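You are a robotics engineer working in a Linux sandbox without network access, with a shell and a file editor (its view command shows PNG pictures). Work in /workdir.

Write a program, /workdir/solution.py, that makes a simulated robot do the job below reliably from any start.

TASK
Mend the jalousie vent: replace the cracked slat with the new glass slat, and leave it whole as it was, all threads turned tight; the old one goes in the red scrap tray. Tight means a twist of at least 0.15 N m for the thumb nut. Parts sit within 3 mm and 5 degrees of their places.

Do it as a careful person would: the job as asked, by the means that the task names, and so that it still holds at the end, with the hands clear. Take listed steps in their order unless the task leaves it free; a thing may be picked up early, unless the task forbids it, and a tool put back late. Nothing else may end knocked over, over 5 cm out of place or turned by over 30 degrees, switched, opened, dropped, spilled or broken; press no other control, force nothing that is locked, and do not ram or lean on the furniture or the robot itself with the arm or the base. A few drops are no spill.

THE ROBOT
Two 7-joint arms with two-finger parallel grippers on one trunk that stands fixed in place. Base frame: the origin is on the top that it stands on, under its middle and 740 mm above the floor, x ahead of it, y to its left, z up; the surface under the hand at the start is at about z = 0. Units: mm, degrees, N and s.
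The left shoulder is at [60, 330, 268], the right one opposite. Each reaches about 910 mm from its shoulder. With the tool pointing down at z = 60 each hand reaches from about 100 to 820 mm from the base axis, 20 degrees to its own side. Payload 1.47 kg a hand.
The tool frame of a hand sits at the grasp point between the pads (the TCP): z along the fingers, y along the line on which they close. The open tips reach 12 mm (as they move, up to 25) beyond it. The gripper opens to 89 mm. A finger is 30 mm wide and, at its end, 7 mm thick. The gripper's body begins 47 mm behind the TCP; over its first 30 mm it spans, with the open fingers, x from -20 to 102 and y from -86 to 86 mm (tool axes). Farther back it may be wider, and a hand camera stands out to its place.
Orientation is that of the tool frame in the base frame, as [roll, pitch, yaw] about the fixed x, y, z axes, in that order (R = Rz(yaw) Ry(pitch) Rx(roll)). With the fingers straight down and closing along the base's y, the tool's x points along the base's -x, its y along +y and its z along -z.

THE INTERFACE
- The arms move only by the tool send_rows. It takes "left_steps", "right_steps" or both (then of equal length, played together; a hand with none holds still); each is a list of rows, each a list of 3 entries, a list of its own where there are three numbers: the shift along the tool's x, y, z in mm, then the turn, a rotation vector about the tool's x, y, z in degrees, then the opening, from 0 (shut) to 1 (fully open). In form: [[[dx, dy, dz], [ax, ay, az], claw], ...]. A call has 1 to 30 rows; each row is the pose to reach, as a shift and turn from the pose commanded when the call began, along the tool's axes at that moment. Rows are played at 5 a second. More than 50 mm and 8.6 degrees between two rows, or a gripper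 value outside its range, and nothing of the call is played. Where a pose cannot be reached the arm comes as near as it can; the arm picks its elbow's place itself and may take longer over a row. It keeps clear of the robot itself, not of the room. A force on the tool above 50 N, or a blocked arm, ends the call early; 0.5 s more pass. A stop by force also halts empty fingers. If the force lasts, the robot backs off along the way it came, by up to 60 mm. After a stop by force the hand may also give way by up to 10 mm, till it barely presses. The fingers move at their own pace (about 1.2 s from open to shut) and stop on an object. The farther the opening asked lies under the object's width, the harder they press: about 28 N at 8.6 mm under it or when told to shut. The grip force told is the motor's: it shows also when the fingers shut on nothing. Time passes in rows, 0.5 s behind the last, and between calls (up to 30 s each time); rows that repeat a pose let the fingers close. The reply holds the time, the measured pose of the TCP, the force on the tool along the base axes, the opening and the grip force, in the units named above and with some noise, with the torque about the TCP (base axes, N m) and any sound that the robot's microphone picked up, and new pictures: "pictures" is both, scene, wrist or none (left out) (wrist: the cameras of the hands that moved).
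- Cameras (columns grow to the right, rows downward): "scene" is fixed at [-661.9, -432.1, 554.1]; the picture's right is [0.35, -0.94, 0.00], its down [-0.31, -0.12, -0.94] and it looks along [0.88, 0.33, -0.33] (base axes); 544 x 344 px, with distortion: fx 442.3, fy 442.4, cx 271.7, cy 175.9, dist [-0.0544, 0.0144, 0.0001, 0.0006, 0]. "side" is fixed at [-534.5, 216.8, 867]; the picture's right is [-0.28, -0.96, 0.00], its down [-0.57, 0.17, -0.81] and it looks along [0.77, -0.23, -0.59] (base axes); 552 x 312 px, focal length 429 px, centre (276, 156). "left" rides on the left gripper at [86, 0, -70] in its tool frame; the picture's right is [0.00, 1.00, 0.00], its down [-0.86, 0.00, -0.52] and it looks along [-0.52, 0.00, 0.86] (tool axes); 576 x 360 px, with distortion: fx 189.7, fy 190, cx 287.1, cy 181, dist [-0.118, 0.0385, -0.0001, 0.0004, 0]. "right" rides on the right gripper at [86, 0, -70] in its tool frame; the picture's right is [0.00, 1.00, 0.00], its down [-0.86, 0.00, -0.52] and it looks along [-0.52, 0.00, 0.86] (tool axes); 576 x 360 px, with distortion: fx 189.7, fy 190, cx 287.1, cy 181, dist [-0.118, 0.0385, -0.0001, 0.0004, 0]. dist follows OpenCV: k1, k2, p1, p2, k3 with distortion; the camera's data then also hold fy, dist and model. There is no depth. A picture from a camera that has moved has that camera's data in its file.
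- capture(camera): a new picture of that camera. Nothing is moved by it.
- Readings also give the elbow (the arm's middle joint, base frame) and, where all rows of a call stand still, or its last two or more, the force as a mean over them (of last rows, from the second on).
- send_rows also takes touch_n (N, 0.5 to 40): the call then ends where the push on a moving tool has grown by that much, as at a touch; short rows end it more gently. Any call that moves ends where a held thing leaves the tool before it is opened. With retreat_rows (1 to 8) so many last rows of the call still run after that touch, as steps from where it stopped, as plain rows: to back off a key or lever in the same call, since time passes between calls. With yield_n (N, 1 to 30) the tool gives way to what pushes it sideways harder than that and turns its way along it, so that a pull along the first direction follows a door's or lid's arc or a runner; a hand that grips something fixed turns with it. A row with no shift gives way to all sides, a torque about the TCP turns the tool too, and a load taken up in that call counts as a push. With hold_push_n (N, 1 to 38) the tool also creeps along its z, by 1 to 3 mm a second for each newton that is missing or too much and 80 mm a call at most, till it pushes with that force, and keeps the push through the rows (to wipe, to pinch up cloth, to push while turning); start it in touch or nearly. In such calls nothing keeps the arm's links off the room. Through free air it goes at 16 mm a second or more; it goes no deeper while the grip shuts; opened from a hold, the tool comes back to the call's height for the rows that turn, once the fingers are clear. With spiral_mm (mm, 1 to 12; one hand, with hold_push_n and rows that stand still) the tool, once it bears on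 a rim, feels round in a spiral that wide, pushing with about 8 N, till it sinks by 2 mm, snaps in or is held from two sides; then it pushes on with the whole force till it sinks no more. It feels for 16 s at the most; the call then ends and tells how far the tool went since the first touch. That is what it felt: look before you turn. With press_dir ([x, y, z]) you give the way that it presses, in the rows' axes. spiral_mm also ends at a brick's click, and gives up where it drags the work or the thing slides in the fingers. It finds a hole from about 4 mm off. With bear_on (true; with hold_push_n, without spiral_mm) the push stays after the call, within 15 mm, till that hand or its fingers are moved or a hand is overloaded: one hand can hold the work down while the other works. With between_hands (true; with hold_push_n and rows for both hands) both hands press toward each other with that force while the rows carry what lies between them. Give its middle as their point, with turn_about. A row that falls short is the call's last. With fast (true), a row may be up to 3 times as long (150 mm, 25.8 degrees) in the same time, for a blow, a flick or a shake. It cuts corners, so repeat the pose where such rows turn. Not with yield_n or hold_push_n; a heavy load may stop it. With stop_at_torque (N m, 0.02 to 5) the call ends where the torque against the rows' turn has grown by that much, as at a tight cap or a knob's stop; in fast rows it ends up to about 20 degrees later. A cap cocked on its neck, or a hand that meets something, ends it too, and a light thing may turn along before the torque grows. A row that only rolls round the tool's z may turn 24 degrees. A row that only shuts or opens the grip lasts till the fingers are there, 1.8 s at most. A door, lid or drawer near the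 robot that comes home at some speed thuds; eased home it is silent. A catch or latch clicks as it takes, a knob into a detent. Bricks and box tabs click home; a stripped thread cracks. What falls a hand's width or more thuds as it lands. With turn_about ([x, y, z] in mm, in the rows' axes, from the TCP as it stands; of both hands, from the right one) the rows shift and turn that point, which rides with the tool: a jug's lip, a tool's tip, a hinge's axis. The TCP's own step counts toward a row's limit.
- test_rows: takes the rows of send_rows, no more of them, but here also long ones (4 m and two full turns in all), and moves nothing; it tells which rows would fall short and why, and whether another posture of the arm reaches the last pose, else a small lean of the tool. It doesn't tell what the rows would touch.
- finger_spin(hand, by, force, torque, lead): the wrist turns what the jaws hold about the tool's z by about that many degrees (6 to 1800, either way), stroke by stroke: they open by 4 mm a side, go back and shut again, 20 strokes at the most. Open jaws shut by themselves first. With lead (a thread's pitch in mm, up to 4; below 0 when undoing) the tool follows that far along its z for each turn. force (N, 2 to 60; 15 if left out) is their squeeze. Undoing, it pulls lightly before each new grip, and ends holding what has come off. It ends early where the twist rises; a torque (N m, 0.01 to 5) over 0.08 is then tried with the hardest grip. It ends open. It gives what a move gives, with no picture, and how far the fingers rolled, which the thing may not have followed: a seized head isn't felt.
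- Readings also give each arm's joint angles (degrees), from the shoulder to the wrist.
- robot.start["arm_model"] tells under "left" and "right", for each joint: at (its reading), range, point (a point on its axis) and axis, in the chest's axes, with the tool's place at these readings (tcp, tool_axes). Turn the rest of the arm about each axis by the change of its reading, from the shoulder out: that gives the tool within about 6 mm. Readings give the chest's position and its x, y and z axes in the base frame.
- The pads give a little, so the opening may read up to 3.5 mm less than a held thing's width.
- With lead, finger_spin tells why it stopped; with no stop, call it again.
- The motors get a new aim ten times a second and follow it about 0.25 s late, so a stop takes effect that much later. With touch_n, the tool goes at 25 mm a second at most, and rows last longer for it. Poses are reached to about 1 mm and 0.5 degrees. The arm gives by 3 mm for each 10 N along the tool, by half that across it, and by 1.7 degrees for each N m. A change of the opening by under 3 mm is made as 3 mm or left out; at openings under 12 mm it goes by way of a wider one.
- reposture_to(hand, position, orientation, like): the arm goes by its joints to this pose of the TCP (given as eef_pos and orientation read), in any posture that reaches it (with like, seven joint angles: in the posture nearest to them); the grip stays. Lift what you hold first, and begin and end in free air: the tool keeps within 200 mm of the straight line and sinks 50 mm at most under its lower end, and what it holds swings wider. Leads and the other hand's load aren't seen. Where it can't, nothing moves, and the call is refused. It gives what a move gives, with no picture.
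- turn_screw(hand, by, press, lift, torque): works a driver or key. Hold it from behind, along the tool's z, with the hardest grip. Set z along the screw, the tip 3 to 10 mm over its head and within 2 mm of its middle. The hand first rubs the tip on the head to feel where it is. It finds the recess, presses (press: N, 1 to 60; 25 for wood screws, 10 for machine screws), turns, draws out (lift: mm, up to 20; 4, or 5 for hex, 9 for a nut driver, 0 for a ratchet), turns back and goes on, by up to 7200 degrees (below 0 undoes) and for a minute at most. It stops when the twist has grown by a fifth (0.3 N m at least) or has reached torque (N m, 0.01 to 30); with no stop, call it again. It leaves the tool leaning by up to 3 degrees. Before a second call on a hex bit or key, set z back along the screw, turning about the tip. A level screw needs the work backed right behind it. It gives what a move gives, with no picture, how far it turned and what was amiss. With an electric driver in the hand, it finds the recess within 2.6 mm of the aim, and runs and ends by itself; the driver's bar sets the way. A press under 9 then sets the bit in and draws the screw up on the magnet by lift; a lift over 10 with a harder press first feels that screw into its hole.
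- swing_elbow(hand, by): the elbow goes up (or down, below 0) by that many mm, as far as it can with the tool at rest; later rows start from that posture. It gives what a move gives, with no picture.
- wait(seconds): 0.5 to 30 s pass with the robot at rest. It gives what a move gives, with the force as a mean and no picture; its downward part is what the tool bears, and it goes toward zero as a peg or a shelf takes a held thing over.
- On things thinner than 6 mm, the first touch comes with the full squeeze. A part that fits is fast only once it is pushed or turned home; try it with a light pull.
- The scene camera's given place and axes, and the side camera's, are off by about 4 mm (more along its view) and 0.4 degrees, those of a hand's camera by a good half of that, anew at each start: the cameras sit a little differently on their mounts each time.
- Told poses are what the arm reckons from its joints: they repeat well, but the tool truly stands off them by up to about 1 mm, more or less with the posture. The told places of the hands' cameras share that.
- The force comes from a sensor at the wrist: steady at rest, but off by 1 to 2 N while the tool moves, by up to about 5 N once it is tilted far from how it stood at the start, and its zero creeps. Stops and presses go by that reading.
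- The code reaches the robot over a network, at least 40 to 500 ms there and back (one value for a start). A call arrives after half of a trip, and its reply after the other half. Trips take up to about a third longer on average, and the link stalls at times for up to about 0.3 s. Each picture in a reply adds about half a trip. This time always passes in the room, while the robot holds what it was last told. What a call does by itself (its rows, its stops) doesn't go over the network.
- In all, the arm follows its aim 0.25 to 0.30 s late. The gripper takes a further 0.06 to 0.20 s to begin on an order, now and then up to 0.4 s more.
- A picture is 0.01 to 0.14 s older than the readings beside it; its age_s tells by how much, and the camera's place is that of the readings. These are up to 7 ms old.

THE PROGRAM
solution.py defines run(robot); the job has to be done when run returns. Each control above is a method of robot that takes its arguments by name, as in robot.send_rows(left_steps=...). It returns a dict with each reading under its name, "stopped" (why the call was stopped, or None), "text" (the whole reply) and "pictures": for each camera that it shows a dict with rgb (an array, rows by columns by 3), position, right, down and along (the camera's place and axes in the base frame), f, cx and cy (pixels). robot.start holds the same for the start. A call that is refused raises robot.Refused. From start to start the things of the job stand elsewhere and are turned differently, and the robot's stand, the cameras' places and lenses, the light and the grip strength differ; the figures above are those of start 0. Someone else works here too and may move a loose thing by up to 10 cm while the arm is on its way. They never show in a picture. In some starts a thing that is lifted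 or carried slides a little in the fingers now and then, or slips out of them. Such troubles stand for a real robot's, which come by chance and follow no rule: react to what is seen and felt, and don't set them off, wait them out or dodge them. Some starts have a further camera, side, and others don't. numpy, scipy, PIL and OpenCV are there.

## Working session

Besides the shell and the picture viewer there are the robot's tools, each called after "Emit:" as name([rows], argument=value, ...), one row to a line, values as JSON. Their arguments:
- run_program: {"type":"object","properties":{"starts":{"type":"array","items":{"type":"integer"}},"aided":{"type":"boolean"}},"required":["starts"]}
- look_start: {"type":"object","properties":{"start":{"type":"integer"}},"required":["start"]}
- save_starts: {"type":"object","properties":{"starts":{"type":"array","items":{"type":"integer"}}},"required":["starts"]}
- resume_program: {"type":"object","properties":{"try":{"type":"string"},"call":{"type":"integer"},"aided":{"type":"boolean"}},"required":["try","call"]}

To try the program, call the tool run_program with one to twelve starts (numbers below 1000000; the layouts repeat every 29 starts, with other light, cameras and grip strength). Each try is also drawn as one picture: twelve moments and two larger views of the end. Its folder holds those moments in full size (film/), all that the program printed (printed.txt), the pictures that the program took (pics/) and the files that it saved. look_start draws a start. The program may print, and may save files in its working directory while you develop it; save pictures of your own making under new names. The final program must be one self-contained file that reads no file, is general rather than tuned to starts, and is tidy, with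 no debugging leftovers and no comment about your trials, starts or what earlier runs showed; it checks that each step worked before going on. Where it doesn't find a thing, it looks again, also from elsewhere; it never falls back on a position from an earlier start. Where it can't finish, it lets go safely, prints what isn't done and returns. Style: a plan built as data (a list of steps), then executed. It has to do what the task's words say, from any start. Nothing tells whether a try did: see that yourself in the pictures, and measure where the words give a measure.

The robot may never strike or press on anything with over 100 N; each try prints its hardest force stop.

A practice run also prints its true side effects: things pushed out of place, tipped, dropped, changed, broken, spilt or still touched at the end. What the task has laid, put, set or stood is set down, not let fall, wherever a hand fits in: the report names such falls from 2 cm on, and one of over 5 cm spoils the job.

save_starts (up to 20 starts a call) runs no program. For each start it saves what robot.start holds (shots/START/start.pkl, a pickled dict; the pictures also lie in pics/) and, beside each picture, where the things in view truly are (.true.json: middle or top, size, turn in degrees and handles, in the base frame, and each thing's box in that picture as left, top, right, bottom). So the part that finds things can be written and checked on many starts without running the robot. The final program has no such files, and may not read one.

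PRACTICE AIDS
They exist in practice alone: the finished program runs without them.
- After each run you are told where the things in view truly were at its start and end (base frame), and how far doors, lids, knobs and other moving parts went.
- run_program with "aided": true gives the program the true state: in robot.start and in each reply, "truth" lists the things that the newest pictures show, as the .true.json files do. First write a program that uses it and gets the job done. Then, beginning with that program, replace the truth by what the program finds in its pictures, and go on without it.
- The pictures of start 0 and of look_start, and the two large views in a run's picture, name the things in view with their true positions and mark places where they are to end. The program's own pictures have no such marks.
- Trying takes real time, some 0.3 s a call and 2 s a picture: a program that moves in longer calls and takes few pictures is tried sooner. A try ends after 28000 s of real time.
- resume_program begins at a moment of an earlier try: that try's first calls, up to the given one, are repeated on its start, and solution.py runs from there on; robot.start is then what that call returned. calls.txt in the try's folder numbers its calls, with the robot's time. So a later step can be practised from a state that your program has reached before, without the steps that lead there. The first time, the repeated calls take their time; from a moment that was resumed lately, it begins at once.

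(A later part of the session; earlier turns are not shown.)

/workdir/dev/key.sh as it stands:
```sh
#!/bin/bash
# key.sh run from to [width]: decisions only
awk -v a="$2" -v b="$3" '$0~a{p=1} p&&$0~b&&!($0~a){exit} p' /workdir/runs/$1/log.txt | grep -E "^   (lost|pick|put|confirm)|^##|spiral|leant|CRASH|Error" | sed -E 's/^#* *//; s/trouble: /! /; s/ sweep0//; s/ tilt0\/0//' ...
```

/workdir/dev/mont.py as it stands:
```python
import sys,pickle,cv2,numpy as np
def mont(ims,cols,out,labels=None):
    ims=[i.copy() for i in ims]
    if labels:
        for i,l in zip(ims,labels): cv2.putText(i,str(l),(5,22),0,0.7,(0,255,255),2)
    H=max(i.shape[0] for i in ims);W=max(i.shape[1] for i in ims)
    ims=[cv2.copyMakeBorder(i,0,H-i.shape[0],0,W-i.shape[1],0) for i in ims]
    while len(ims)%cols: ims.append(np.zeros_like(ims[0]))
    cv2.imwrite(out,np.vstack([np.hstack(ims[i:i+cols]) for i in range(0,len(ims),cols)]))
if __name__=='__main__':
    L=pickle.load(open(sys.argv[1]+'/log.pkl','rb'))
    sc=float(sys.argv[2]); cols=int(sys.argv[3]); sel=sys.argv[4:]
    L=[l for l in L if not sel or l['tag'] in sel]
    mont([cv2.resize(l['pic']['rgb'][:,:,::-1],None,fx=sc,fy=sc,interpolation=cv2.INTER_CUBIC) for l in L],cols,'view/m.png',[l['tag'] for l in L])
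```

```bash
cd /workdir && dev/key.sh 020_start12 "lay the cracked" "zzzz" 170; echo; dev/key.sh 020_start23 "lay the cracked" "zzzz" 170
```

```text
lay the cracked slat in the scrap tray
pick cracked slat from Clips by right cost2.3 grasp[0 0 81 -0 0 0] way[0.2 -0.5 0.9]
put cracked slat in Tray cost0.6 seat[628.4 -374.2 6.5 57.7] tilt52
fit the new slat
2 pick None
lay the slat 4 aside
pick None
! neither hand can take the slat 4
pick None
! neither hand can take the slat 4
pick None
! neither hand can take the slat 4
pick None
! neither hand can take the slat 4
pick None
! neither hand can take the slat 4
pick None
! neither hand can take the slat 4
pick None
! neither hand can take the slat 4
pick None
! neither hand can take the slat 4
pick None
! neither hand can take the slat 4
pick None
! neither hand can take the slat 4
pick None
! neither hand can take the slat 4
pick None
! neither hand can take the slat 4
pick None
! neither hand can take the slat 4
pick None
! neither hand can take the slat 4
Not done: lay the slat 4 aside; fit the new slat; put the slat 4 back; put the keeper bar back; tighten the first thumb nut; tighten the second thumb nut.

lay the cracked slat in the scrap tray
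pick cracked slat from Clips by right cost1.1 grasp[6 0 80 -0 20 0] way[0.2 -0.5 0.9]
! the cracked slat slipped out of the fingers
lost@195 cracked slat [402.2 -201.4 43.5 25.4] s0.12 n35 f-0.12 a-1128 NO err[1.2 0.6 -0.5 0.4] tilt31/31
lost@202 cracked slat [401.4 -201.9 44.5 25.2] s0.12 n64 f-0.15 a-1127 NO err[0.4 0.1 0.5 0.2] tilt31/31
pick cracked slat from Clips by right cost1.3 grasp[-6 0 80 -0 -20 -0] way[0.2 -0.5 0.9]
put cracked slat in Tray cost0.3 seat[681.1 -479.4 6.5 -97.5] tilt52
229 t451 r 6x[-25.2 0.9 -12.2][0 26 -0] -> [616.1 -456.7 78.8] F[-3.3 -8.3 5.6] Mz0.41 g5.9 STOP the arm was blocked (hand on something outsid ['the right wrist leant on 
! the right hand stopped in row 6 (right hand): the arm was blocked (hand on something outside); the commanded pose is now the measured one
230 t454 r 12x[19.9 -38.0 -21.3] {'touch_n': 7}-> [612.1 -464.7 126.4] F[0.0 -0.7 -1.5] Mz0.02 g5.9  ['the right wrist leant on something, up to 33 N']
put cracked slat in Tray cost2.6 seat[676.9 -484.2 6.5 -97.4] tilt35
fit the new slat
pick new slat from Holder by right cost0.3 grasp[0 0 81 -0 0 0] way[0.0 0.0 1.0] sweep70
! the slat holder isn't where it was seen
2 pick None
lay the slat 4 aside
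pick None
! neither hand can take the slat 4
pick None
! neither hand can take the slat 4
pick None
! neither hand can take the slat 4
pick None
! neither hand can take the slat 4
pick None
! neither hand can take the slat 4
pick None
! neither hand can take the slat 4
pick None
! neither hand can take the slat 4
pick None
! neither hand can take the slat 4
pick None
! neither hand can take the slat 4
pick None
! neither hand can take the slat 4
pick None
! neither hand can take the slat 4
pick None
! neither hand can take the slat 4
pick None
! neither hand can take the slat 4
pick None
! neither hand can take the slat 4
Not done: lay the slat 4 aside; fit the new slat; put the slat 4 back; put the keeper bar back; tighten the first thumb nut; tighten the second thumb nut.
```

```bash
cd /workdir && sed -n 60,115p dev/wrap.py | cut -c1-260; cat src/28_scene.py
```

```text
    before, things, STATE['fit'] = thing.pose, state_of(sc), None; ok = real(sc, thing, views, far)
    log('   follow@%s %s%s d%s %s %s' % (PICS[-1]['tag'], thing.name, ' far' * far, r1(six_of(inverse(before) @ STATE['fit'].pose)[[0, 1, 2, 5]]), quality(), true_of(thing, STATE['fit'].pose)))
    if len(views) == 1: PICS[-1].setdefault('fits', []).extend([dict(name=thing.name, start=before, pose=thing.pose, spread=CLOSE_BY, things=things)] * (1 + far))
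    return ok
@patch(Scene, 'confirm')
def _(real, sc, part, view):
    f = real(sc, part, view)
    log('   confirm@%s %s d%s %s %s' % (PICS[-1]['tag'], part.name, r1(six_of(inverse(part.pose) @ f.pose)), quality(), true_of(part, f.pose)))
    PICS[-1].setdefault('fits', []).append(dict(name=part.name, start=part.pose, pose=f.pose, spread=IN_SEAT, things=state_of(sc)))
    return f
@patch(Scene, 'find')
def _(real, sc, thing, views, low, high):
    f = real(sc, thing, views, low, high)
    if len(views) > 1: log('   find@%s %s %s' % (PICS[-1]['tag'], thing.name, f and '%s s%.2f n%d %s' % (p6(f.pose), f.support, f.agreeing, true_of(thing, f.pose))))
    return f
@patch(Scene, 'taped_slat')
def _(real, sc, views):
    face = lattice(np.linspace(-65, 65, 40), 0, np.linspace(35, 73, 12))
    log('   blue', r1([np.sum(evidence(views, "blue", carry(slat.pose, face), sc.boxes(slat))) for slat in sc.slats]))
    return real(sc, views)
@patch(Scene, 'follow_in_jaws')
def _(real, sc, part, view):
    before = part.pose; real(sc, part, view)
    log('   jaws@%s %s d%s %s %s' % (PICS[-1]['tag'], part.name, r1(six_of(inverse(before) @ part.pose)), quality(), true_of(part, part.pose)))
    PICS[-1]['jaws'] = dict(n=len(view), name=part.name, before=before, after=part.pose, tool=part.bearer.pose)
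@patch(Scene, 'find_lost')
def _(real, sc, part, views, around, reach, seats=()):
    PICS[-1]['lost'] = dict(name=part.name, n=len(views), around=around, reach=reach, seats=seats, things=state_of(sc))
    pose = real(sc, part, views, around, reach, seats)
    log('   lost@%s %s %s %s %s' % (PICS[-1]['tag'], part.name, pose is not None and p6(pose @ part.kind.middle), quality(), true_of(part, pose)))
    return pose
@patch(Chooser, 'pick')
def _(real, c, part, *a):
    r = real(c, part, *a)
    if not r: log('   pick None'); return r
    hand, lane = r
    log('   pick %s from %s by %s cost%.1f grasp%s way%s sweep%d' % (part.name, type(part.place).__name__, hand.name, lane.cost, r1(six_of(lane.grasp @ DOWN), 0), r1(lane.way), lane.sweep)); return hand, lane
@patch(Chooser, 'put')
def _(real, c, hand, part, target):
    lane = real(c, hand, part, target)
    log('   put %s in %s %s' % (part.name, type(target).__name__, lane and 'cost%.1f seat%s tilt%.0f sweep%d' % (lane.cost, p6(lane.seat), tilt_of(lane.seat), lane.sweep))); return lane
@patch(Worker, '__init__')
def _(real, w, robot): real(w, robot); STATE['w'] = w
START = int(os.getcwd().split('start')[-1]) if 'start' in os.getcwd() else None
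if os.path.exists('/workdir/dev/trial.py'): exec(open('/workdir/dev/trial.py').read())
_run = run
def run(robot):
    try: _run(Spy(robot))
    except Exception:
        log(traceback.format_exc()); builtins.print('CRASH', traceback.format_exc()[-300:])
    finally:
        pickle.dump(PICS, open('log.pkl', 'wb')); log('cpu', time.process_time())


# ---------------------------------------------------------------- where the things are

WHOLE_TABLE = vec(0, -680), vec(1020, 680)
# How far off a thing may be, in mm and degrees: seen from close by, held in the jaws, and come to rest in its seat.
CLOSE_BY = vec(6, 6, 0.7, 0.1, 0.1, 3)
IN_JAWS = vec(3, 0.2, 1, 0.2, 4, 0.2)
IN_SEAT = vec(3, 3, 3, 3, 3, 3)
ANYHOW = vec(15, 15, 15, 25, 25, 25)


class Scene:
    """The things of the job, and what the pictures tell of their places."""

    def __init__(self):
        self.frame, self.holder = Thing("vent", FRAME), Thing("slat holder", HOLDER)
        self.tray, self.leaflet = Thing("scrap tray", TRAY), Thing("leaflet", LEAFLET)
        self.slats = [Thing(f"slat {k + 1}", SLAT, seat, self.frame) for k, seat in enumerate(SLAT_SEATS)]
        self.things = [self.frame, self.tray, self.leaflet, self.holder, *self.slats,
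                       Thing("new slat", SLAT, shift(z=10) @ turn(z=90), self.holder),
                       Thing("keeper bar", BAR, shift(z=POST_TOP), self.frame),
                       Thing("first nut", NUT, shift(-STUD_OFFSET, 0, BAR_TOP), self.frame),
                       Thing("second nut", NUT, shift(STUD_OFFSET, 0, BAR_TOP), self.frame)]

    def __getitem__(self, name):
        return next(thing for thing in self.things if thing.name == name)

    def standing(self):
        return [thing for thing in self.things if thing.bearer is None and thing.pose is not None]

    def riders(self, bearer):
        return [thing for thing in self.things if thing.bearer is bearer and thing.kind.snug]

    def boxes(self, *but):
        return sum((thing.kind.body.at(thing.pose) for thing in self.things if thing.pose is not None and thing not in but), Boxes())

    def shape_of(self, thing):
        solids = thing.kind.solids + [solid.at(rider.local) for rider in self.riders(thing) for solid in rider.kind.solids]
        own = sum((rider.kind.body.at(rider.local) for rider in self.things if rider.bearer is thing), thing.kind.body)
        return Shape(solids, 360 / thing.kind.turns, own if thing.kind is not TRAY else Boxes())

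    def others(self, thing, colour=None):
        """The boxes of all but this thing and what it bears; with a colour, of the parts that are of it."""
        return self.boxes(*(other for other in self.things if thing in (other, other.bearer)
                            or colour and not (isinstance(other.kind, Part) and other.kind.solids[0].colour == colour)))

    def measure(self, thing, pose, views, spread, reaches=(6, 3, 2), **options):
        return fit(self.shape_of(thing), pose, views, spread, reaches, self.others(thing), **options)

    def find(self, thing, views, low, high):
        """The best fit for a thing that stands on the table between two corners, or None."""
        shape, others, fits = self.shape_of(thing), self.others(thing), []
        for pose, score in search(shape, views, low, high, 10, 4, others):
            found = fit(shape, pose, views, ON_TABLE, (10, 6, 4, 3), others)
            if score > 0.12 and found.support > 0.15 and found.agreeing > 15:
                fits.append((score * found.support, len(fits), found))
        return max(fits)[-1] if fits else None

    def find_all(self, views):
        """Looks for the things that aren't found yet. Tells whether none is missing."""
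        for thing in (self.frame, self.tray, self.leaflet, self.holder):
            found = thing.local is None and self.find(thing, views, *WHOLE_TABLE)
            if found:
                thing.local = found.pose
        return len(self.standing()) == 4

    def silhouettes(self, thing, shape, views, around):
        return Silhouettes(shape, views, self.others(thing), self.others(thing, shape.solids[0].colour), around)

    def confirm(self, part, view):
        """The fit of a part close to where it is taken to be."""
        return self.silhouettes(part, self.shape_of(part), [view], part.pose[:3, 3]).best_fit([part.pose], IN_SEAT)

    def follow(self, thing, views, far=False):
        """Measures a thing on the table anew from close by; with far, it may have been moved. Tells whether it is seen."""
        starts = [levelled(thing.pose)]
        if thing is self.frame:
            found = far and self.find(thing, views, thing.pose[:2, 3] - 130, thing.pose[:2, 3] + 130)
            starts += [found.pose] if found and apart(found.pose, thing.pose)[1] < 60 else []
            found = max((self.measure(thing, start, views, CLOSE_BY, (10, 5, 3, 2)) for start in starts), key=lambda one: one.support)
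        else:
            silhouettes = self.silhouettes(thing, self.shape_of(thing), views, thing.pose[:3, 3])
            if far:
                seeds = np.array([shift(*offset) @ starts[0] for offset in lattice(*[np.arange(-108, 109, 12)] * 2, 0)])
                starts += silhouettes.climb(seeds, ON_TABLE, resting=False)
            found = silhouettes.best_fit(starts, CLOSE_BY)
        if found.convincing:
            thing.local = found.pose
        return found.convincing

    def follow_in_jaws(self, part, views):
        """Measures how a held part has slid along the pads, and if that doesn't fit, how far it has swung between them."""
        pads = part.bearer.pose @ shift(z=PAD)
        grip = inverse(pads) @ part.pose
        silhouettes = self.silhouettes(part, Shape([solid.at(grip) for solid in part.kind.solids]), views, pads[:3, 3])
        found = silhouettes.best_fit([pads @ shift(x=along) for along in (0, -16, -8, 8, 16)], IN_JAWS)
        if found.fill < 0.5:
            seeds = pads @ nudges(lattice((-10, 0, 10), (-8, 0, 8), range(-60, 61, 6)) @ np.eye(6)[[0, 2, 4]])
            found = silhouettes.best_fit([found.pose] + silhouettes.climb(seeds, vec(6, 0, 4, 0, 6, 0), resting=False), IN_JAWS)
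        if found.convincing:
            part.rest(found.pose @ grip, part.bearer)

    def find_lost(self, part, views, around, reach, seats=()):
        """The pose of a part that lies anyhow within reach of that point, or None. It most likely lies in a seat or level."""
        middle = part.kind.middle
        shape = Shape([solid.at(inverse(middle)) for solid in part.kind.solids])
        silhouettes, random = self.silhouettes(part, shape, views, around), np.random.default_rng(0)
        across = np.arange(-reach, reach, 9)
        spots = lattice(across + around[0], across + around[1], np.arange(6, 125, 12)).reshape(len(across), -1, 3)
        shown = sum(shown for _, shown in silhouettes.look_up(spots)).ravel() - spots[..., 2].ravel() / 400
        spots = spots.reshape(-1, 3)[np.argsort(-shown)[:int(part.kind.size[0] * 2)]]
        sixes = random.normal(size=(4000, 6)) * vec(3, 3, 3, 12, 12, 0)
        sixes[:, 3] = np.where(random.random(len(sixes)) < 0.5, sixes[:, 3], random.uniform(-180, 180, len(sixes)))
        seeds = np.array([flat(*spot[:2], random.uniform(0, 360), spot[2]) for spot in random.choice(spots, len(sixes))]) @ nudges(sixes)
        spread = ANYHOW * (1, 1, 1, 1, *[min(1, 100 / part.kind.size[0])] * 2)
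        rough = silhouettes.best_fit(silhouettes.climb(seeds, spread, resting=True), IN_SEAT)
        if rough.fill < 0.4 or rough.area < part.kind.size[0] * 3:
            return None

        def sound(guesses):
            fits = (silhouettes.best_fit([guess], IN_SEAT) for guess in guesses)
            return [found for found in fits if found.support > rough.support - 0.05 and found.area > 0.8 * rough.area]

        seated = sound(seat @ middle for seat in seats if apart(seat @ middle, rough.pose)[0] < 40)
        lying = [found for found in sound(raised(levelled(rough.pose), rough.pose[2, 3]) @ lie for lie in part.kind.lies)
                 if abs(silhouettes.clearance(found.pose[None])[0]) < 2.4]
        return max(seated or lying or [rough], key=lambda found: found.area * (1 + found.support / 4)).pose @ inverse(middle)

    def taped_slat(self, views):
        """The slat that is marked as cracked by blue tape, or None."""
        face = lattice(np.linspace(-65, 65, 40), 0, np.linspace(35, 73, 12))
        blue = [np.sum(evidence(views, "blue", carry(slat.pose, face), self.boxes(slat))) for slat in self.slats]
        second, first = sorted(blue)[-2:]
        return self.slats[np.argmax(blue)] if first > 2 * second + 2 else None
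```

```bash
cd /workdir && for s in 12 15 17 20 22 23 24 27 28; do echo "== $s"; grep -E "^   (find|found)" runs/020_start$s/log.txt | cut -c1-150 | head -6; done
```

```text
== 12
   find@14 vent [331.1 -148.1 0.0 -68.1] s0.50 n2180 err[3.1 1.9 -0.1] tilt0/0
   find@14 scrap tray [592.1 -351.2 0.0 147.7] s0.49 n425 
   find@14 leaflet None
   find@14 slat holder [369.4 -238.0 0.0 111.9] s0.46 n142 
   find@20 leaflet None
== 15
   find@13 vent [453.4 5.6 0.0 14.1] s0.50 n2594 err[1.4 1.6 0.1] tilt0/0
   find@13 scrap tray [775.4 44.1 0.0 -2.1] s0.63 n530 
   find@13 leaflet None
   find@13 slat holder [201.5 93.3 0.0 9.3] s0.63 n219 
   find@19 leaflet None
== 17
   find@13 vent [382.2 -306.4 0.0 -22.9] s0.40 n2027 err[-0.8 -0.4 0.1] tilt0/0
   find@13 scrap tray [654.5 -468.5 0.0 125.6] s0.63 n494 
   find@13 leaflet None
   find@13 slat holder [184.9 -28.3 0.0 152.2] s0.39 n93 
   find@19 leaflet None
== 20
   find@14 vent [268.8 -150.1 0.0 -93.7] s0.44 n1806 err[-0.2 1.9 0.3] tilt0/0
   find@14 scrap tray [576.7 -336.9 0.0 166.3] s0.59 n531 err[-0.3 -4.9 -0.7] tilt0/0
   find@14 leaflet None
   find@14 slat holder [70.6 133.7 0.0 120.3] s0.50 n172 
   find@20 leaflet None
== 22
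   find@14 vent [381.6 -153.7 0.0 -33.8] s0.41 n2098 err[2.6 0.3 0.2] tilt0/0
   find@14 scrap tray [603.9 -477.9 0.0 113.1] s0.40 n333 
   find@14 leaflet None
   find@14 slat holder [165.1 79.2 0.0 122.2] s0.48 n156 
   find@20 leaflet None
== 23
   find@15 vent [392.7 -169.9 0.0 -64.4] s0.42 n2044 err[2.7 5.1 -0.4] tilt0/0
   find@15 scrap tray [638.4 -473.7 0.0 172.5] s0.53 n453 
   find@15 leaflet None
   find@15 slat holder [393.8 -132.2 0.0 25.7] s0.26 n88 
   find@21 leaflet None
   find@264 slat holder [447.0 -242.8 0.0 119.3] s0.24 n89 
== 24
   find@13 vent [468.5 -81.5 0.0 25.1] s0.45 n2447 err[0.5 0.5 0.1] tilt0/0
   find@13 scrap tray [887.4 168.4 0.0 167.1] s0.49 n313 
   find@13 leaflet None
   find@13 slat holder [210.2 56.7 0.0 13.7] s0.50 n145 
   find@19 leaflet None
== 27
   find@13 vent [592.9 -11.1 0.0 -34.6] s0.46 n2489 err[0.9 1.9 -0.6] tilt0/0
   find@13 scrap tray [887.4 29.2 0.0 -8.0] s0.47 n282 
   find@13 leaflet None
   find@13 slat holder [282.5 175.2 0.0 31.5] s0.48 n253 
   find@19 leaflet None
== 28
   find@13 vent [532.0 -63.0 0.0 -32.0] s0.43 n2370 err[3.0 5.0 -0.0] tilt0/0
   find@13 scrap tray [848.6 60.7 0.0 11.2] s0.41 n273 
   find@13 leaflet None
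   find@13 slat holder [213.1 42.6 0.0 150.8] s0.52 n158 
   find@19 leaflet None
```

```bash
cd /workdir; cat src/26_things.py; grep -n "def search" -A32 src/24_fit.py
```

```text
# ---------------------------------------------------------------- the things of the job

FULL_OPENING = 89.0
PAD = 17.0


@dataclasses.dataclass(eq=False)
class Kind:
    """What a thing looks like and the room it takes. Its origin is at its foot."""
    solids: list
    body: Boxes
    turns: int = 2
    snug: bool = True

    def __post_init__(self):
        self.alike = [turn(z=360 * k / self.turns) for k in range(self.turns)]
        self.skin = np.concatenate([
            carry(middle, lattice(*(np.linspace(-0.5, 0.5, 2 + int(length / 35)) * length for length in size)))
            for middle, size in self.body.boxes])


@dataclasses.dataclass(eq=False)
class Part(Kind):
    """A kind of thing that the hands move. A grasp is the tool's pose in the part's frame. The odd grasps are for
    a part that lies anyhow, the rests are the leans that it may then be set down with, the best first,
    and the lies are the ways that it comes to lie on a level surface."""
    size: tuple = ()
    slack: float = 18.0
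    flips: bool = True
    reversing_cost: float = 0.0
    grasps: tuple = ()
    odd_grasps: tuple = ()
    rests: tuple = ()
    lies: tuple = (turn(),)

    def __post_init__(self):
        super().__post_init__()
        self.middle = shift(z=self.size[2] / 2)
        self.alike += [alike @ shift(z=self.size[2]) @ DOWN for alike in self.alike if self.flips]

    def either_way(self, pose):
        """The poses that look the same as this one, each with its cost."""
        return [(pose @ alike, self.reversing_cost * (k > 0)) for k, alike in enumerate(self.alike)]

    def width(self, grasp):
        return round(float(self.size[np.argmax(np.abs(grasp[:3, 1]))]), 1)

    def approach(self, grasp):
        return min(self.width(grasp) + self.slack, FULL_OPENING - 2)

    def squeeze(self, grasp):
        return self.width(grasp) - 9 if self.width(grasp) > 21 else 0.0


def block(length, width, top, x=0.0, y=0.0):
    return shift(x, y, top / 2), vec(length, width, top)


def grasp_at(height, offset=0.0, lean=0.0):
    """The tool's pose when the pads, leaning within the x-z plane, lie on the point at that height."""
    return shift(offset, 0, height) @ turn(y=lean) @ shift(z=PAD) @ DOWN


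SIDES = (-1, 1)
STUD_OFFSET, STUD_TOP, POST_TOP, BAR_TOP, THREAD = 145.0, 107.0, 80.5, 92.5, 6.5
SLAT_SEATS = [shift(29.3 + 55 * k, 0, 44.3) @ turn(y=30.9) @ turn(z=90) @ shift(z=-37.5) for k in range(-2, 2)]
RAILS = ([block(320, 9.2, 46, y=83.4 * side) for side in SIDES]
         + [block(29.7, 152, 45.3, x=145.15 * side) for side in SIDES])
STUDS = [block(width, width, top, x=STUD_OFFSET * side) for side in SIDES for width, top in ((14, POST_TOP), (5, STUD_TOP))]
TRAY_WALLS = ([block(110, 185, 4)] + [block(4, 185, 35, x=53 * side) for side in SIDES]
              + [block(110, 4, 35, y=90.5 * side) for side in SIDES])
BOARD = shift(y=-94) @ turn(x=60) @ shift(y=150), vec(422, 301, 3)
PRINTED_SLATS = [Solid("glass", BOARD[0] @ shift(x, y, 2) @ turn(z=slant), (length, width, 1), top_only=True)
                 for x, y, slant, length, width in ((8, 54, 20, 76, 40), (2, -82, 20, 76, 28), (137, -85, 0, 80, 58))]

FRAME = Kind([Solid("white", *rail, top_only=True) for rail in RAILS], Boxes(RAILS + STUDS), turns=1)
HOLDER = Kind([], Boxes([block(70, 100, 34)]))
TRAY = Kind([Solid("red", *block(110, 185, 35))], Boxes(TRAY_WALLS))
LEAFLET = Kind([Solid("white", *BOARD), *PRINTED_SLATS], Boxes([(BOARD[0], BOARD[1] + (24, 36, 20)), block(420, 190, 6)]), turns=1)

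NUT = Part(
    [Solid("yellow", shift(z=10), (27.7, 27.7, 11), sides=20), Solid("yellow", *block(18, 18, 4.5), sides=10)],
    Boxes([block(22, 22, 15.5)]), turns=12, size=(27.7, 27.7, 15.5), flips=False, grasps=(grasp_at(11),),
    lies=(turn(), DOWN, *(turn(z=yaw) @ turn(x=90) for yaw in range(0, 360, 30))),
    odd_grasps=tuple(grasp_at(height, offset * side, lean * side) for side in SIDES for height, offset, lean in (
        (11, 7, 0), (13, 0, 20), (13, 7, 20), (16, 3, 45), (14, 3, 65), (0, 0, 115), (0, 0, 125), (1, 0, 150))),
    rests=tuple(turn(y=lean) for lean in (0, -20, 20, -55, 55, -90, 90)))
BAR = Part(
    [Solid("brown", *block(320, 22, 12))], Boxes([block(320, 22, 12)]), snug=False,
    size=(320, 22, 12), reversing_cost=4.0, lies=(turn(), turn(x=90)),
    grasps=tuple(side @ grasp_at(10.5, 62) for side in (turn(), turn(z=180))),
    odd_grasps=tuple(across @ grasp_at(height, offset, lean) for across, height in ((turn(), 10.5), (shift(z=6) @ turn(x=90), 7))
                     for offset in (-100, -62, -20, 20, 62, 100) for lean in (0, math.copysign(25, offset))),
    rests=tuple(turn(x=lean) for lean in (0, -45, 45)))
SLAT = Part(
    [Solid("glass", *block(150, 6, 75))], Boxes([block(150, 6, 75)]), size=(150, 6, 75), slack=12.0, lies=(turn(x=90),),
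    grasps=tuple(grasp_at(64, offset, lean) for offset in (0, -25, 25, -45, 45)
                 for lean in (0, -20, 20, -40, 40, -55, 55) if offset * lean >= 0),
    odd_grasps=tuple(grasp_at(height, offset * side, lean * side) for side in SIDES for height, offset, leans in (
        (64, 45, (-20, -40)), (66, 66, (-25, 0, 25, 45, 65, 90, 115)), (37.5, 66, (45, 70, 90))) for lean in leans)
    + tuple(shift(z=37.5) @ turn(x=90) @ grasp_at(height, offset, lean) for offset in (-64, -35, 0, 35, 64)
            for height, lean in ((-6, 0), (0, -25), (0, 25))),
    rests=(turn(x=90), turn(x=-90), turn(x=50), turn(x=-50), turn(x=50) @ turn(y=90), turn(x=50) @ turn(y=-90)))


class Thing:
    """A thing, which lies on the table or rides on its bearer: another thing or a hand. Unless found, it has no pose."""

    def __init__(self, name, kind, local=None, bearer=None):
        self.name, self.kind, self.local, self.bearer, self.place, self.last_seen = name, kind, local, bearer, None, None

    @property
    def pose(self):
        if self.bearer is None:
            return self.local
        return None if self.bearer.pose is None else self.bearer.pose @ self.local

    @property
    def grasp(self):
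        return inverse(self.local)

    def rest(self, pose, bearer=None, place=None):
        self.local, self.bearer, self.place = pose if bearer is None else inverse(bearer.pose) @ pose, bearer, place

    def lose(self):
        self.last_seen = self.pose
        self.rest(None)
21:def search(shape, views, low, high, step, count, blocked=Boxes()):
22-    """The likeliest places of a shape that stands on the table, between two corners, with their scores."""
23-    pad = math.ceil((np.linalg.norm(shape.edges[:, 0, :2], axis=1).max() + 30) / step)
24-    xs, ys = (np.arange(-pad, math.ceil((b - a) / step) + pad) * step + a for a, b in zip(low, high))
25-    layers, marks = {}, []
26-    for solid in shape.solids:
27-        share = 1 / sum(other.colour == solid.colour for other in shape.solids) / len(set(shape.edge_colours))
28-        for points, sign in zip(solid.paint(), (1.0, -0.7)):
29-            for point in points:
30-                key = solid.colour, step * round(point[2] / step)
31-                if key not in layers:
32-                    layers[key] = evidence(views, key[0], lattice(xs, ys, key[1])).reshape(len(xs), -1).astype(np.float32)
33-                marks.append((layers[key], point, sign * share / len(points)))
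34-    yaws = np.linspace(0, shape.period, max(1, round(shape.period * pad / 80)), endpoint=False)
35-    scores = np.zeros((len(yaws), len(xs) - 2 * pad, len(ys) - 2 * pad), np.float32)
36-    for score, yaw in zip(scores, yaws):
37-        cells = pad + np.rint(carry(turn(z=yaw), [mark[1] for mark in marks])[:, :2] / step).astype(int)
38-        for (layer, _, weight), (i, j) in zip(marks, cells):
39-            score += np.float32(weight) * layer[i:i + score.shape[0], j:j + score.shape[1]]
40-    scores[:, blocked.distance(lattice(xs[pad:-pad], ys[pad:-pad], 8)).reshape(scores.shape[1:]) < 0] = -1
41-    peaks = np.argwhere(scores == ndimage.maximum_filter(scores, (9, 7, 7), mode=("wrap", "nearest", "nearest")))
42-    peaks = peaks[np.argsort(-scores[tuple(peaks.T)])[:count]]
43-    return [(flat(xs[i + pad], ys[j + pad], yaws[k]), float(scores[k, i, j])) for k, i, j in peaks]
44-
45-
46-def match_edges(shape, pose, view, camera, hidden_by, reach):
47-    """Looks across each visible edge of the shape, up to reach pixels, for the picture's edge of that colour."""
48-    eye, edges = carry(inverse(pose), camera[:3, 3]), shape.edges
49-    facing = np.einsum("nfk,nk->nf", edges[:, 2:4], eye - edges[:, 0]) > 0
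50-    pixels, seen = view.project(carry(pose, edges[:, 0]), camera)
51-    seen &= facing[:, 0] != facing[:, 1]
52-    seen[seen] = ~(shape.boxes.at(pose) + view.hidden_by + hidden_by).hide(camera[:3, 3], carry(pose, edges[seen, 0]))
53-    edges, pixels, colours = edges[seen], pixels[seen], shape.edge_colours[seen]
```

```bash
cd /workdir && cat src/22_shapes.py; cat dev/vis.py | head -40; ls dev
```

```text
# ---------------------------------------------------------------- shapes

FAR = 5000.0


class Boxes:
    """A set of boxes, each given by the pose of its middle and its size."""

    def __init__(self, boxes=()):
        self.boxes = list(boxes)

    def __add__(self, other):
        return Boxes(self.boxes + other.boxes)

    def at(self, pose):
        return Boxes((pose @ middle, size) for middle, size in self.boxes)

    def distance(self, points):
        nearest = np.full(points.shape[:-1], 1000.0)
        for middle, size in self.boxes:
            beyond = np.abs(carry(inverse(middle), points)) - np.divide(size, 2)
            nearest = np.minimum(nearest, np.linalg.norm(np.maximum(beyond, 0), axis=-1) + np.minimum(beyond.max(axis=-1), 0))
        return nearest

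    def entry(self, eye, ways, grown=-0.5):
        """After how many lengths of each way a line from the eye enters a box."""
        nearest = np.full(ways.shape[:-1], FAR)
        for middle, size in self.boxes:
            start, half, way = carry(inverse(middle), eye), np.divide(size, 2) + grown, ways @ middle[:3, :3] + 1e-9
            low, high = (-half - start) / way, (half - start) / way
            enter, leave = np.minimum(low, high).max(axis=-1), np.maximum(low, high).min(axis=-1)
            nearest = np.where((enter < leave) & (leave > 0), np.minimum(nearest, enter), nearest)
        return nearest

    def hide(self, eye, points):
        return self.entry(eye, points - eye) < 1


class Solid:
    """An upright prism of one colour. With top_only, the colour shows on its top face alone."""

    def __init__(self, colour, middle, size, sides=4, top_only=False):
        self.colour, self.middle, self.size, self.top_only = colour, middle, vec(*size), top_only
        angles = np.radians(45 + 360 * np.arange(sides) / sides)
        self.outline = np.c_[np.cos(angles), np.sin(angles), np.zeros(sides)] * self.size / (2 ** 0.5 if sides == 4 else 2)
        self.boxes = Boxes([(middle, self.size)] if sides == 4 else
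                           [(middle @ turn(z=angle), self.size * (0.85, 0.49, 1)) for angle in (0, 60, 120)])

    def at(self, pose):
        return Solid(self.colour, pose @ self.middle, self.size, len(self.outline), self.top_only)

    def edges(self):
        """For points along the edges: the point, the edge's way, the normals of its two faces, and a point within."""
        top, ways = self.size[2] / 2 * UP, np.roll(self.outline, -1, axis=0) - self.outline
        normals, lines = unit(np.cross(ways, UP)), []
        for i, (corner, way, normal) in enumerate(zip(self.outline, ways, normals)):
            if self.top_only:
                lines += [(corner + top, way, UP, -UP)]
            else:
                lines += [(corner + top, way, UP, normal), (corner - top, way, -UP, normal),
                          (corner - top, 2 * top, normal, normals[i - 1])]
        rows = []
        for start, way, first, second in lines:
            count = math.ceil(np.linalg.norm(way) / np.clip(self.size.max() / 20, 1.5, 4))
            for point in start + way * (np.arange(count)[:, None] + 0.5) / count:
                rows.append((point, unit(way), first, second, point + unit(top * self.top_only - point)))
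        rows = np.array(rows) @ self.middle[:3, :3].T
        rows[:, [0, 4]] += self.middle[:3, 3]
        return rows

    def faces(self):
        """Points all over the surface, and for each its normal times the area that it stands for."""
        def spread(length):
            return np.array(np.polynomial.legendre.leggauss(max(1, int(length ** 0.5)))) / 2

        rows = []
        for corner, way in zip(self.outline, np.roll(self.outline, -1, axis=0) - self.outline):
            for (a, width), (b, height) in itertools.product(spread(np.linalg.norm(way)).T, spread(self.size[2]).T):
                rows.append((corner + (a + 0.5) * way + b * self.size * UP, np.cross(way, self.size * UP) * width * height))
        for (a, width), (b, height), side in itertools.product(spread(self.size[0]).T, spread(self.size[1]).T, (-1, 1)):
            narrowing = 1 if len(self.outline) == 4 else math.sqrt(1 - 4 * a * a)
            rows.append((vec(a, b * narrowing, side / 2) * self.size, side * UP * width * height * narrowing * self.size[:2].prod()))
        rows = np.array(rows) @ self.middle[:3, :3].T
        return rows[:, 0] + self.middle[:3, 3], rows[:, 1]

    def paint(self):
        """Points that show the colour, and points around that don't."""
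        level = self.size[2] / 2 * UP * self.top_only
        thin, rim = 2 if self.top_only else np.argmin(self.size), 0.6 * self.size.max() ** 0.5 + 6
        counts = np.where(np.arange(3) == thin, 1, np.clip(self.size / 12, 1, 6).astype(int))
        spans = [((np.arange(count) + 0.5) / count - 0.5) * length for length, count in zip(self.size, counts)]
        around = np.concatenate([lattice(*spans[:i], vec(-1, 1) * (self.size[i] / 2 + rim), *spans[i + 1:])
                                 for i in range(3) if i != thin])
        return carry(self.middle, lattice(*spans) + level), carry(self.middle, around + level)


class Shape:
    """A thing as the cameras see it. It looks the same again when turned about z by its period."""

    def __init__(self, solids, period=360, boxes=Boxes()):
        self.solids, self.period = solids, period
        self.own = sum((solid.boxes for solid in solids), Boxes())
        self.boxes = self.own + boxes
        edges = [solid.edges() for solid in solids]
        self.edges = np.concatenate(edges)
        self.edge_colours = np.repeat([solid.colour for solid in solids], [len(rows) for rows in edges])
import pickle,sys,time,glob,os,json
os.environ['OMP_NUM_THREADS']='1'; os.environ['OPENBLAS_NUM_THREADS']='1'
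sys.path.insert(0,'/workdir/dev'); sys.path.insert(0,'/workdir')
from mont import mont
from lay2 import truth
exec(open('/workdir/dev/clean.py').read())
np.set_printoptions(precision=2,suppress=True,linewidth=170)
def toolpose(r,h):
    T=np.eye(4); T[:3,:3]=Rotation.from_euler('xyz',r[h+'_orientation'],degrees=True).as_matrix(); T[:3,3]=r[h+'_eef_pos']; return T
def logview(l,mount=np.eye(4)):
    h=l['cam']
    hb=gripper_boxes(l['read'][h+'_finger_gap']).at(toolpose(l['read'],h)) if h in('left','right') else None
    v=View(l['pic'],mount,hb)
    if 'camera' in l: v.pose=l['camera']
    return v
def draw(v,items,mount=np.eye(4),sc=2,reach=2,hb=Boxes()):
    im=cv2.resize(v.rgb[:,:,::-1].astype(np.uint8),None,fx=sc,fy=sc,interpolation=cv2.INTER_CUBIC)
    for shape,pose in items:
        pts,found,out,w=match_edges(shape,pose,v,v.pose@mount,hb,reach)
        px=v.project(carry(pose,pts),v.pose@mount)[0]
        for p,f,o,ww in zip(px,found,out,w):
            c=(0,255,0) if ww>.3 and abs((p-f)@o)<1 else (0,0,255) if ww>.3 else (255,0,255)
            cv2.circle(im,tuple(np.rint(((p+.5)*sc-.5)*16).astype(int)),16,c,-1,cv2.LINE_AA,4)
    return im
def load(r):
    L=pickle.load(open(f'/workdir/runs/{r}/log.pkl','rb'))
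    for l in L:
        if 'camera' not in l:
            if l.get('fits'): l['camera']=l['fits'][-1]['camera']
            elif l.get('jaws'): l['camera']=l['jaws']['camera']
    return L
arm0.py
carve.py
clean.py
colX.npy
col_data.py
col_fit.py
colstat.py
dimfit.py
e1.py
e2.py
e3.py
e4.py
e5.py
ed.py
key.sh
kin_test.py
lg.sh
lib0.py
lib1.py
maps.py
mont.py
pics.py
src_ctx4
src_ctx6
t_arm.py
t_col.py
t_dbg.py
t_dims.py
t_dims2.py
t_fits.py
t_leaf.py
t_lost.py
t_lost2.py
t_lost3.py
t_moved.py
t_park.py
t_plan.py
t_probe.py
t_r67.py
t_r90.py
t_route.py
t_search.py
t_show.py
t_state.py
t_two.py
t_why.py
tr.sh
trial_drops.py
vis.py
wrap.py
```

```bash
cd /workdir && grep -n "jaws@\|^22[0-9] \|^23[0-9] " runs/020_start23/log.txt | sed -n '/jaws@2[01]/,$p' | cut -c1-210 | head -30; grep -n "scene.boxes\|self.boxes(" src/*.py | cut -c1-170
```

```text
227:   jaws@218 cracked slat d[-1.0 -0.0 -0.3 0.0 0.2 -0.0] s0.05 n2 f0.70 a513 err[-0.6 -0.7 0.1 -0.4] tilt31/31
230:220 REFUSED reposture_to it found no way there; nothing moved [26 9 -22 145 7 -26 64]
231:221 t438 r REPOSE dq1 -> [619.3 -345.7 176.6] F[-0.7 -0.6 -2.8] Mz0.04 g5.9  
232:222 t439 r REPOSE dq2 -> [622.6 -313.2 197.3] F[-1.0 -1.0 -2.5] Mz0.09 g5.9  
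233:223 t441 r REPOSE dq4 -> [619.5 -465.6 246.1] F[-0.5 -0.5 -2.1] Mz0.07 g5.9  
234:224 t443 r REPOSE dq6 -> [619.6 -466.7 124.4] F[-0.4 -0.7 -2.0] Mz0.08 g5.9  
236:   jaws@225 cracked slat d[0.0 0.0 0.0 -0.0 0.0 0.0] s0.05 n1 f0.52 a380 NO err[0.7 1.3 0.5 -0.5] tilt52/52
237:226 t444 r 1x[6.2 0.6 -1.0] -> [616.2 -471.1 126.7] F[-0.2 -0.4 -2.4] Mz0.06 g5.9  
238:227 t448 r 15x[-11.7 46.4 34.2] {'touch_n': 6}-> [615.9 -472.1 68.1] F[-0.5 -0.5 -1.9] Mz0.06 g5.9  
240:   jaws@228 cracked slat d[-11.7 -0.0 -8.4 0.0 25.9 -0.0] s0.62 n21 f0.71 a418 err[9.0 -4.8 -7.2 21.5] tilt52/57
241:229 t451 r 6x[-25.2 0.9 -12.2][0 26 -0] -> [616.1 -456.7 78.8] F[-3.3 -8.3 5.6] Mz0.41 g5.9 STOP the arm was blocked (hand on something outsid ['the right wrist leant on something, up to 59 N']
243:230 t454 r 12x[19.9 -38.0 -21.3] {'touch_n': 7}-> [612.1 -464.7 126.4] F[0.0 -0.7 -1.5] Mz0.02 g5.9  ['the right wrist leant on something, up to 33 N']
244:   jaws@231 cracked slat d[0.2 -0.0 -0.0 0.0 -0.3 0.0] s0.50 n22 f0.79 a515 err[6.9 -8.4 -6.1 3.8] tilt56/53
246:232 t455 r REPOSE dq1 -> [611.6 -463.4 196.4] F[0.0 -0.8 -1.8] Mz0.04 g5.9  
247:233 t457 r REPOSE dq2 -> [634.2 -446.1 143.1] F[0.1 -0.6 -1.4] Mz0.01 g5.9  
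249:   jaws@234 cracked slat d[-0.2 0.0 -0.2 -0.0 -0.0 0.0] s0.50 n21 f0.93 a680 err[4.9 -8.7 -7.7 0.7] tilt43/35
250:235 t459 r 1x[-4.1 -6.7 0.5][-1 1 1] -> [642.1 -445.2 144.7] F[0.0 -0.6 -1.4] Mz0.01 g5.9  
251:236 t462 r 15x[-34.7 33.5 33.0] {'touch_n': 6}-> [642.0 -445.3 88.2] F[-0.2 -1.1 1.5] Mz-0.03 g5.9  
253:   jaws@237 cracked slat d[-0.1 -0.0 -0.2 0.0 -0.1 -0.0] s0.49 n21 f0.84 a525 err[4.4 -8.7 -7.8 0.1] tilt43/35
254:238 t464 r 1x[-1.6 1.0 0.3] -> [642.0 -444.9 87.4] F[-1.0 -2.0 5.7] Mz-0.10 g5.9  
255:239 t464 r 1x[-0.6 0.3 0.1] -> [642.2 -443.8 87.6] F[-0.4 -2.0 5.8] Mz-0.08 g5.9  
src/28_scene.py:45:        return self.boxes(*(other for other in self.things if thing in (other, other.bearer)
src/28_scene.py:133:        blue = [np.sum(evidence(views, "blue", carry(slat.pose, face), self.boxes(slat))) for slat in self.slats]
src/40_planner.py:162:        obstacles, balls = self.scene.boxes(hand.load), finger_balls(hand.gap)
src/50_places.py:152:        room = np.min([self.scene.boxes(part).distance(points), tray.kind.body.at(tray.pose).distance(points) - 60,
src/50_places.py:189:        return part.place is self or part.kind is SLAT and skin[:, 2].max() < 15 < self.scene.boxes(part).distance(skin).min()
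src/50_places.py:211:        glass, red = (evidence([view], colour, floor, self.scene.boxes(part)).sum() for colour in ("glass", "red"))
src/60_worker.py:15:        obstacles, openings = self.scene.boxes(part), [part.kind.approach(lane.grasp) for lane in lanes]
src/60_worker.py:70:        room = np.minimum(self.scene.boxes(part).distance(skins), skins[..., 2]).min(axis=1)
src/60_worker.py:92:        return next(iter(self.planner.rate(hand, lanes, hand.opening, self.scene.boxes())), None)
```

```bash
cd /workdir && cat src/24_fit.py | sed -n '78,190p'; cat dev/pics.py
```

```text
    """A pose, with how many points of its edges agree with the views and their share, and the same for its area."""
    pose: np.ndarray
    mount: np.ndarray
    agreeing: float
    support: float
    area: float = 0.0
    fill: float = 0.0

    @property
    def convincing(self):
        return self.support > 0.3 and self.agreeing > 15 and self.fill >= 0 or self.fill > 0.6 and self.area > 50


def fit(shape, pose, views, spread=ON_TABLE, reaches=(10, 6, 3, 2), hidden_by=Boxes(), with_mount=False):
    """Lays the shape's edges onto those in the views. spread tells how far off each of the pose's six values may be."""
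    spread = np.r_[spread, MOUNT_SPREAD * with_mount]
    free, values = spread > 0, np.zeros(12)

    def unpack(scaled):
        values[free] = scaled * spread[free]
        return pose @ nudge(values[:6]), nudge(values[6:])

    def misses(scaled):
        place, mount = unpack(scaled)
        return np.concatenate([np.sum((view.project(carry(place, points), view.pose @ mount)[0] - found) * outward, axis=1)
                               for view, (points, found, outward, _) in zip(views, matches)])

    scaled = np.zeros(free.sum())
    for reach in reaches:
        place, mount = unpack(scaled)
        matches = [match_edges(shape, place, view, view.pose @ mount, hidden_by, reach) for view in views]
        weights = np.concatenate([match[3] for match in matches])
        for tolerance in reach * vec(0.6, 0.3, 0.2, 0.2):
            miss = misses(scaled)
            slopes = np.column_stack([(misses(scaled + 1e-4 * axis) - miss) / 1e-4 for axis in np.eye(len(scaled))])
            trust = weights / (1 + (miss / tolerance) ** 2) ** 2
            normal = slopes.T @ (slopes * trust[:, None]) + np.eye(len(scaled))
            scaled = scaled - np.linalg.solve(normal, slopes.T @ (miss * trust) + scaled)
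    agreeing = float(np.sum(weights * (np.abs(misses(scaled)) < 0.5 * reaches[-1])))
    return Fit(*unpack(scaled), agreeing, agreeing / max(len(weights), 1))


class Silhouettes:
    """Rates poses of a shape by how well it fills what shows its colour in the views, unless its lookalikes explain that."""

    def __init__(self, shape, views, others, lookalikes, around):
        self.points, self.normals = (np.concatenate(rows) for rows in zip(*(solid.faces() for solid in shape.solids)))
        self.shape, self.views, self.others, self.around, self.layers = shape, views, others, around, []
        for view in views:
            eye, rays = view.pose[:3, 3], view.rays()
            shown = 2 * cv2.resize(view.maps[shape.solids[0].colour], rays.shape[1::-1], interpolation=cv2.INTER_AREA) - 1
            depth = (others + view.hidden_by).entry(eye, rays)
            explained = lookalikes.entry(eye, rays, grown=2) < depth
            self.layers.append((view, rays, np.dstack([np.minimum(shown, 1 - explained), depth]).astype(np.float32)))

    def cover(self, pose):
        """For each pixel that the shape covers, its area in square mm: above 0 for the colour, below 0 for another."""
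        areas = []
        for view, rays, layer in self.layers:
            eye, (shown, depth) = view.pose[:3, 3], np.moveaxis(layer, -1, 0)
            front = np.minimum(depth, self.shape.boxes.at(pose).entry(eye, rays))
            own = self.shape.own.at(pose).entry(eye, rays, grown=0)
            areas.append(shown * (own < np.minimum(front + 4, FAR)) * np.sum(np.square(eye - self.around)) * 4 / view.focal.prod())
        return np.concatenate(areas, axis=None) / len(self.views)

    def look_up(self, points):
        """For each view: the ways to its eye, and at each point 1 for the colour, -1 for another, 0 if it can't tell."""
        for view, _, layer in self.layers:
            ways = view.pose[:3, 3] - points
            far = np.linalg.norm(ways, axis=-1)
            pixels, seen = view.project(points)
            shown, depth = np.moveaxis(sample(layer, pixels / 2 - 0.25), -1, 0)
            scale = np.sum(np.square(view.pose[:3, 3] - self.around)) / far ** 3
            yield ways * scale[..., None], shown * (seen & (far < depth + 3))

    def rate(self, poses):
        """For many poses at once, roughly what their covers add up to."""
        normals = self.normals @ poses[:, :3, :3].transpose(0, 2, 1)
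        return np.mean([np.sum(np.maximum(np.sum(normals * ways, axis=-1), 0) * shown, axis=1)
                        for ways, shown in self.look_up(carry_each(poses, self.points))], axis=0)

    def clearance(self, poses):
        """For each pose, how far it floats over the table and the other things; below 0 where it sinks in."""
        points = carry_each(poses, self.points)
        return np.minimum(self.others.distance(points), points[..., 2]).min(axis=1)

    def climb(self, poses, spread, resting):
        """Improves the poses by ever smaller random steps, and keeps the few best."""
        def score(poses):
            unlikely = np.maximum(np.abs(self.clearance(poses) - 0.5) - 1.5, 0) / 8 if resting else 0
            return self.rate(poses) * (0.5 + 0.5 / (1 + unlikely ** 2))

        random, scores, rounds = np.random.default_rng(0), score(poses), 40 if resting else 16
        for scale, count in zip(np.geomspace(1, 0.1, rounds), np.geomspace(120 if resting else 20, 3, rounds)):
            best = np.argsort(-scores)[:round(count)]
            steps = random.normal(size=(len(best), 8 + int(60 / count), 6)) * spread * scale
            steps *= (random.random(steps.shape) < 0.5) * (np.arange(steps.shape[1]) > 0)[:, None]
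            trials = poses[best, None] @ nudges(steps.reshape(-1, 6)).reshape(len(best), -1, 4, 4)
            scores = score(trials.reshape(-1, 4, 4)).reshape(len(best), -1)
            poses, scores = trials[np.arange(len(best)), scores.argmax(axis=1)], scores.max(axis=1)
        return list(poses)

    def best_fit(self, starts, spread):
        """Fits the edges from each of the starts. The first counts unless another is clearly better where the two differ."""
        fits = [fit(self.shape, start, self.views, spread, (8, 4, 3, 2), self.others) for start in starts]
        covers = np.array([self.cover(found.pose) for found in fits])
        gains = np.sum(covers - covers[0] - 0.4 * np.abs(covers - covers[0]), axis=1) - 20 * (np.arange(len(fits)) > 0)
        found, cover = fits[np.argmax(gains)], covers[np.argmax(gains)]
        return dataclasses.replace(found, area=cover.sum(), fill=cover.sum() / (np.abs(cover).sum() + 1))
# pics.py run tag... : montage of logged pictures
import sys; sys.path.insert(0,'/workdir/dev')
from vis import *
L={l['tag']:l for l in load(sys.argv[1])}
ims=[]
for t in sys.argv[2:]:
    if t not in L: print('no',t,[k for k in L if abs(int(k)-int(t))<8]); continue
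    im=L[t]['pic']['rgb'][:,:,::-1].astype(np.uint8).copy(); im=cv2.resize(im,(576,360)); cv2.putText(im,t,(4,16),0,.55,(0,255,255),1); ims.append(im)
while len(ims)%2: ims.append(ims[0]*0)
cv2.imwrite('/workdir/view/m.png',np.vstack([np.hstack(ims[i:i+2]) for i in range(0,len(ims),2)]))
```

```bash
cd /workdir && python3 dev/pics.py 020_start23 218 225 228 234
```

```text
(no output)
```

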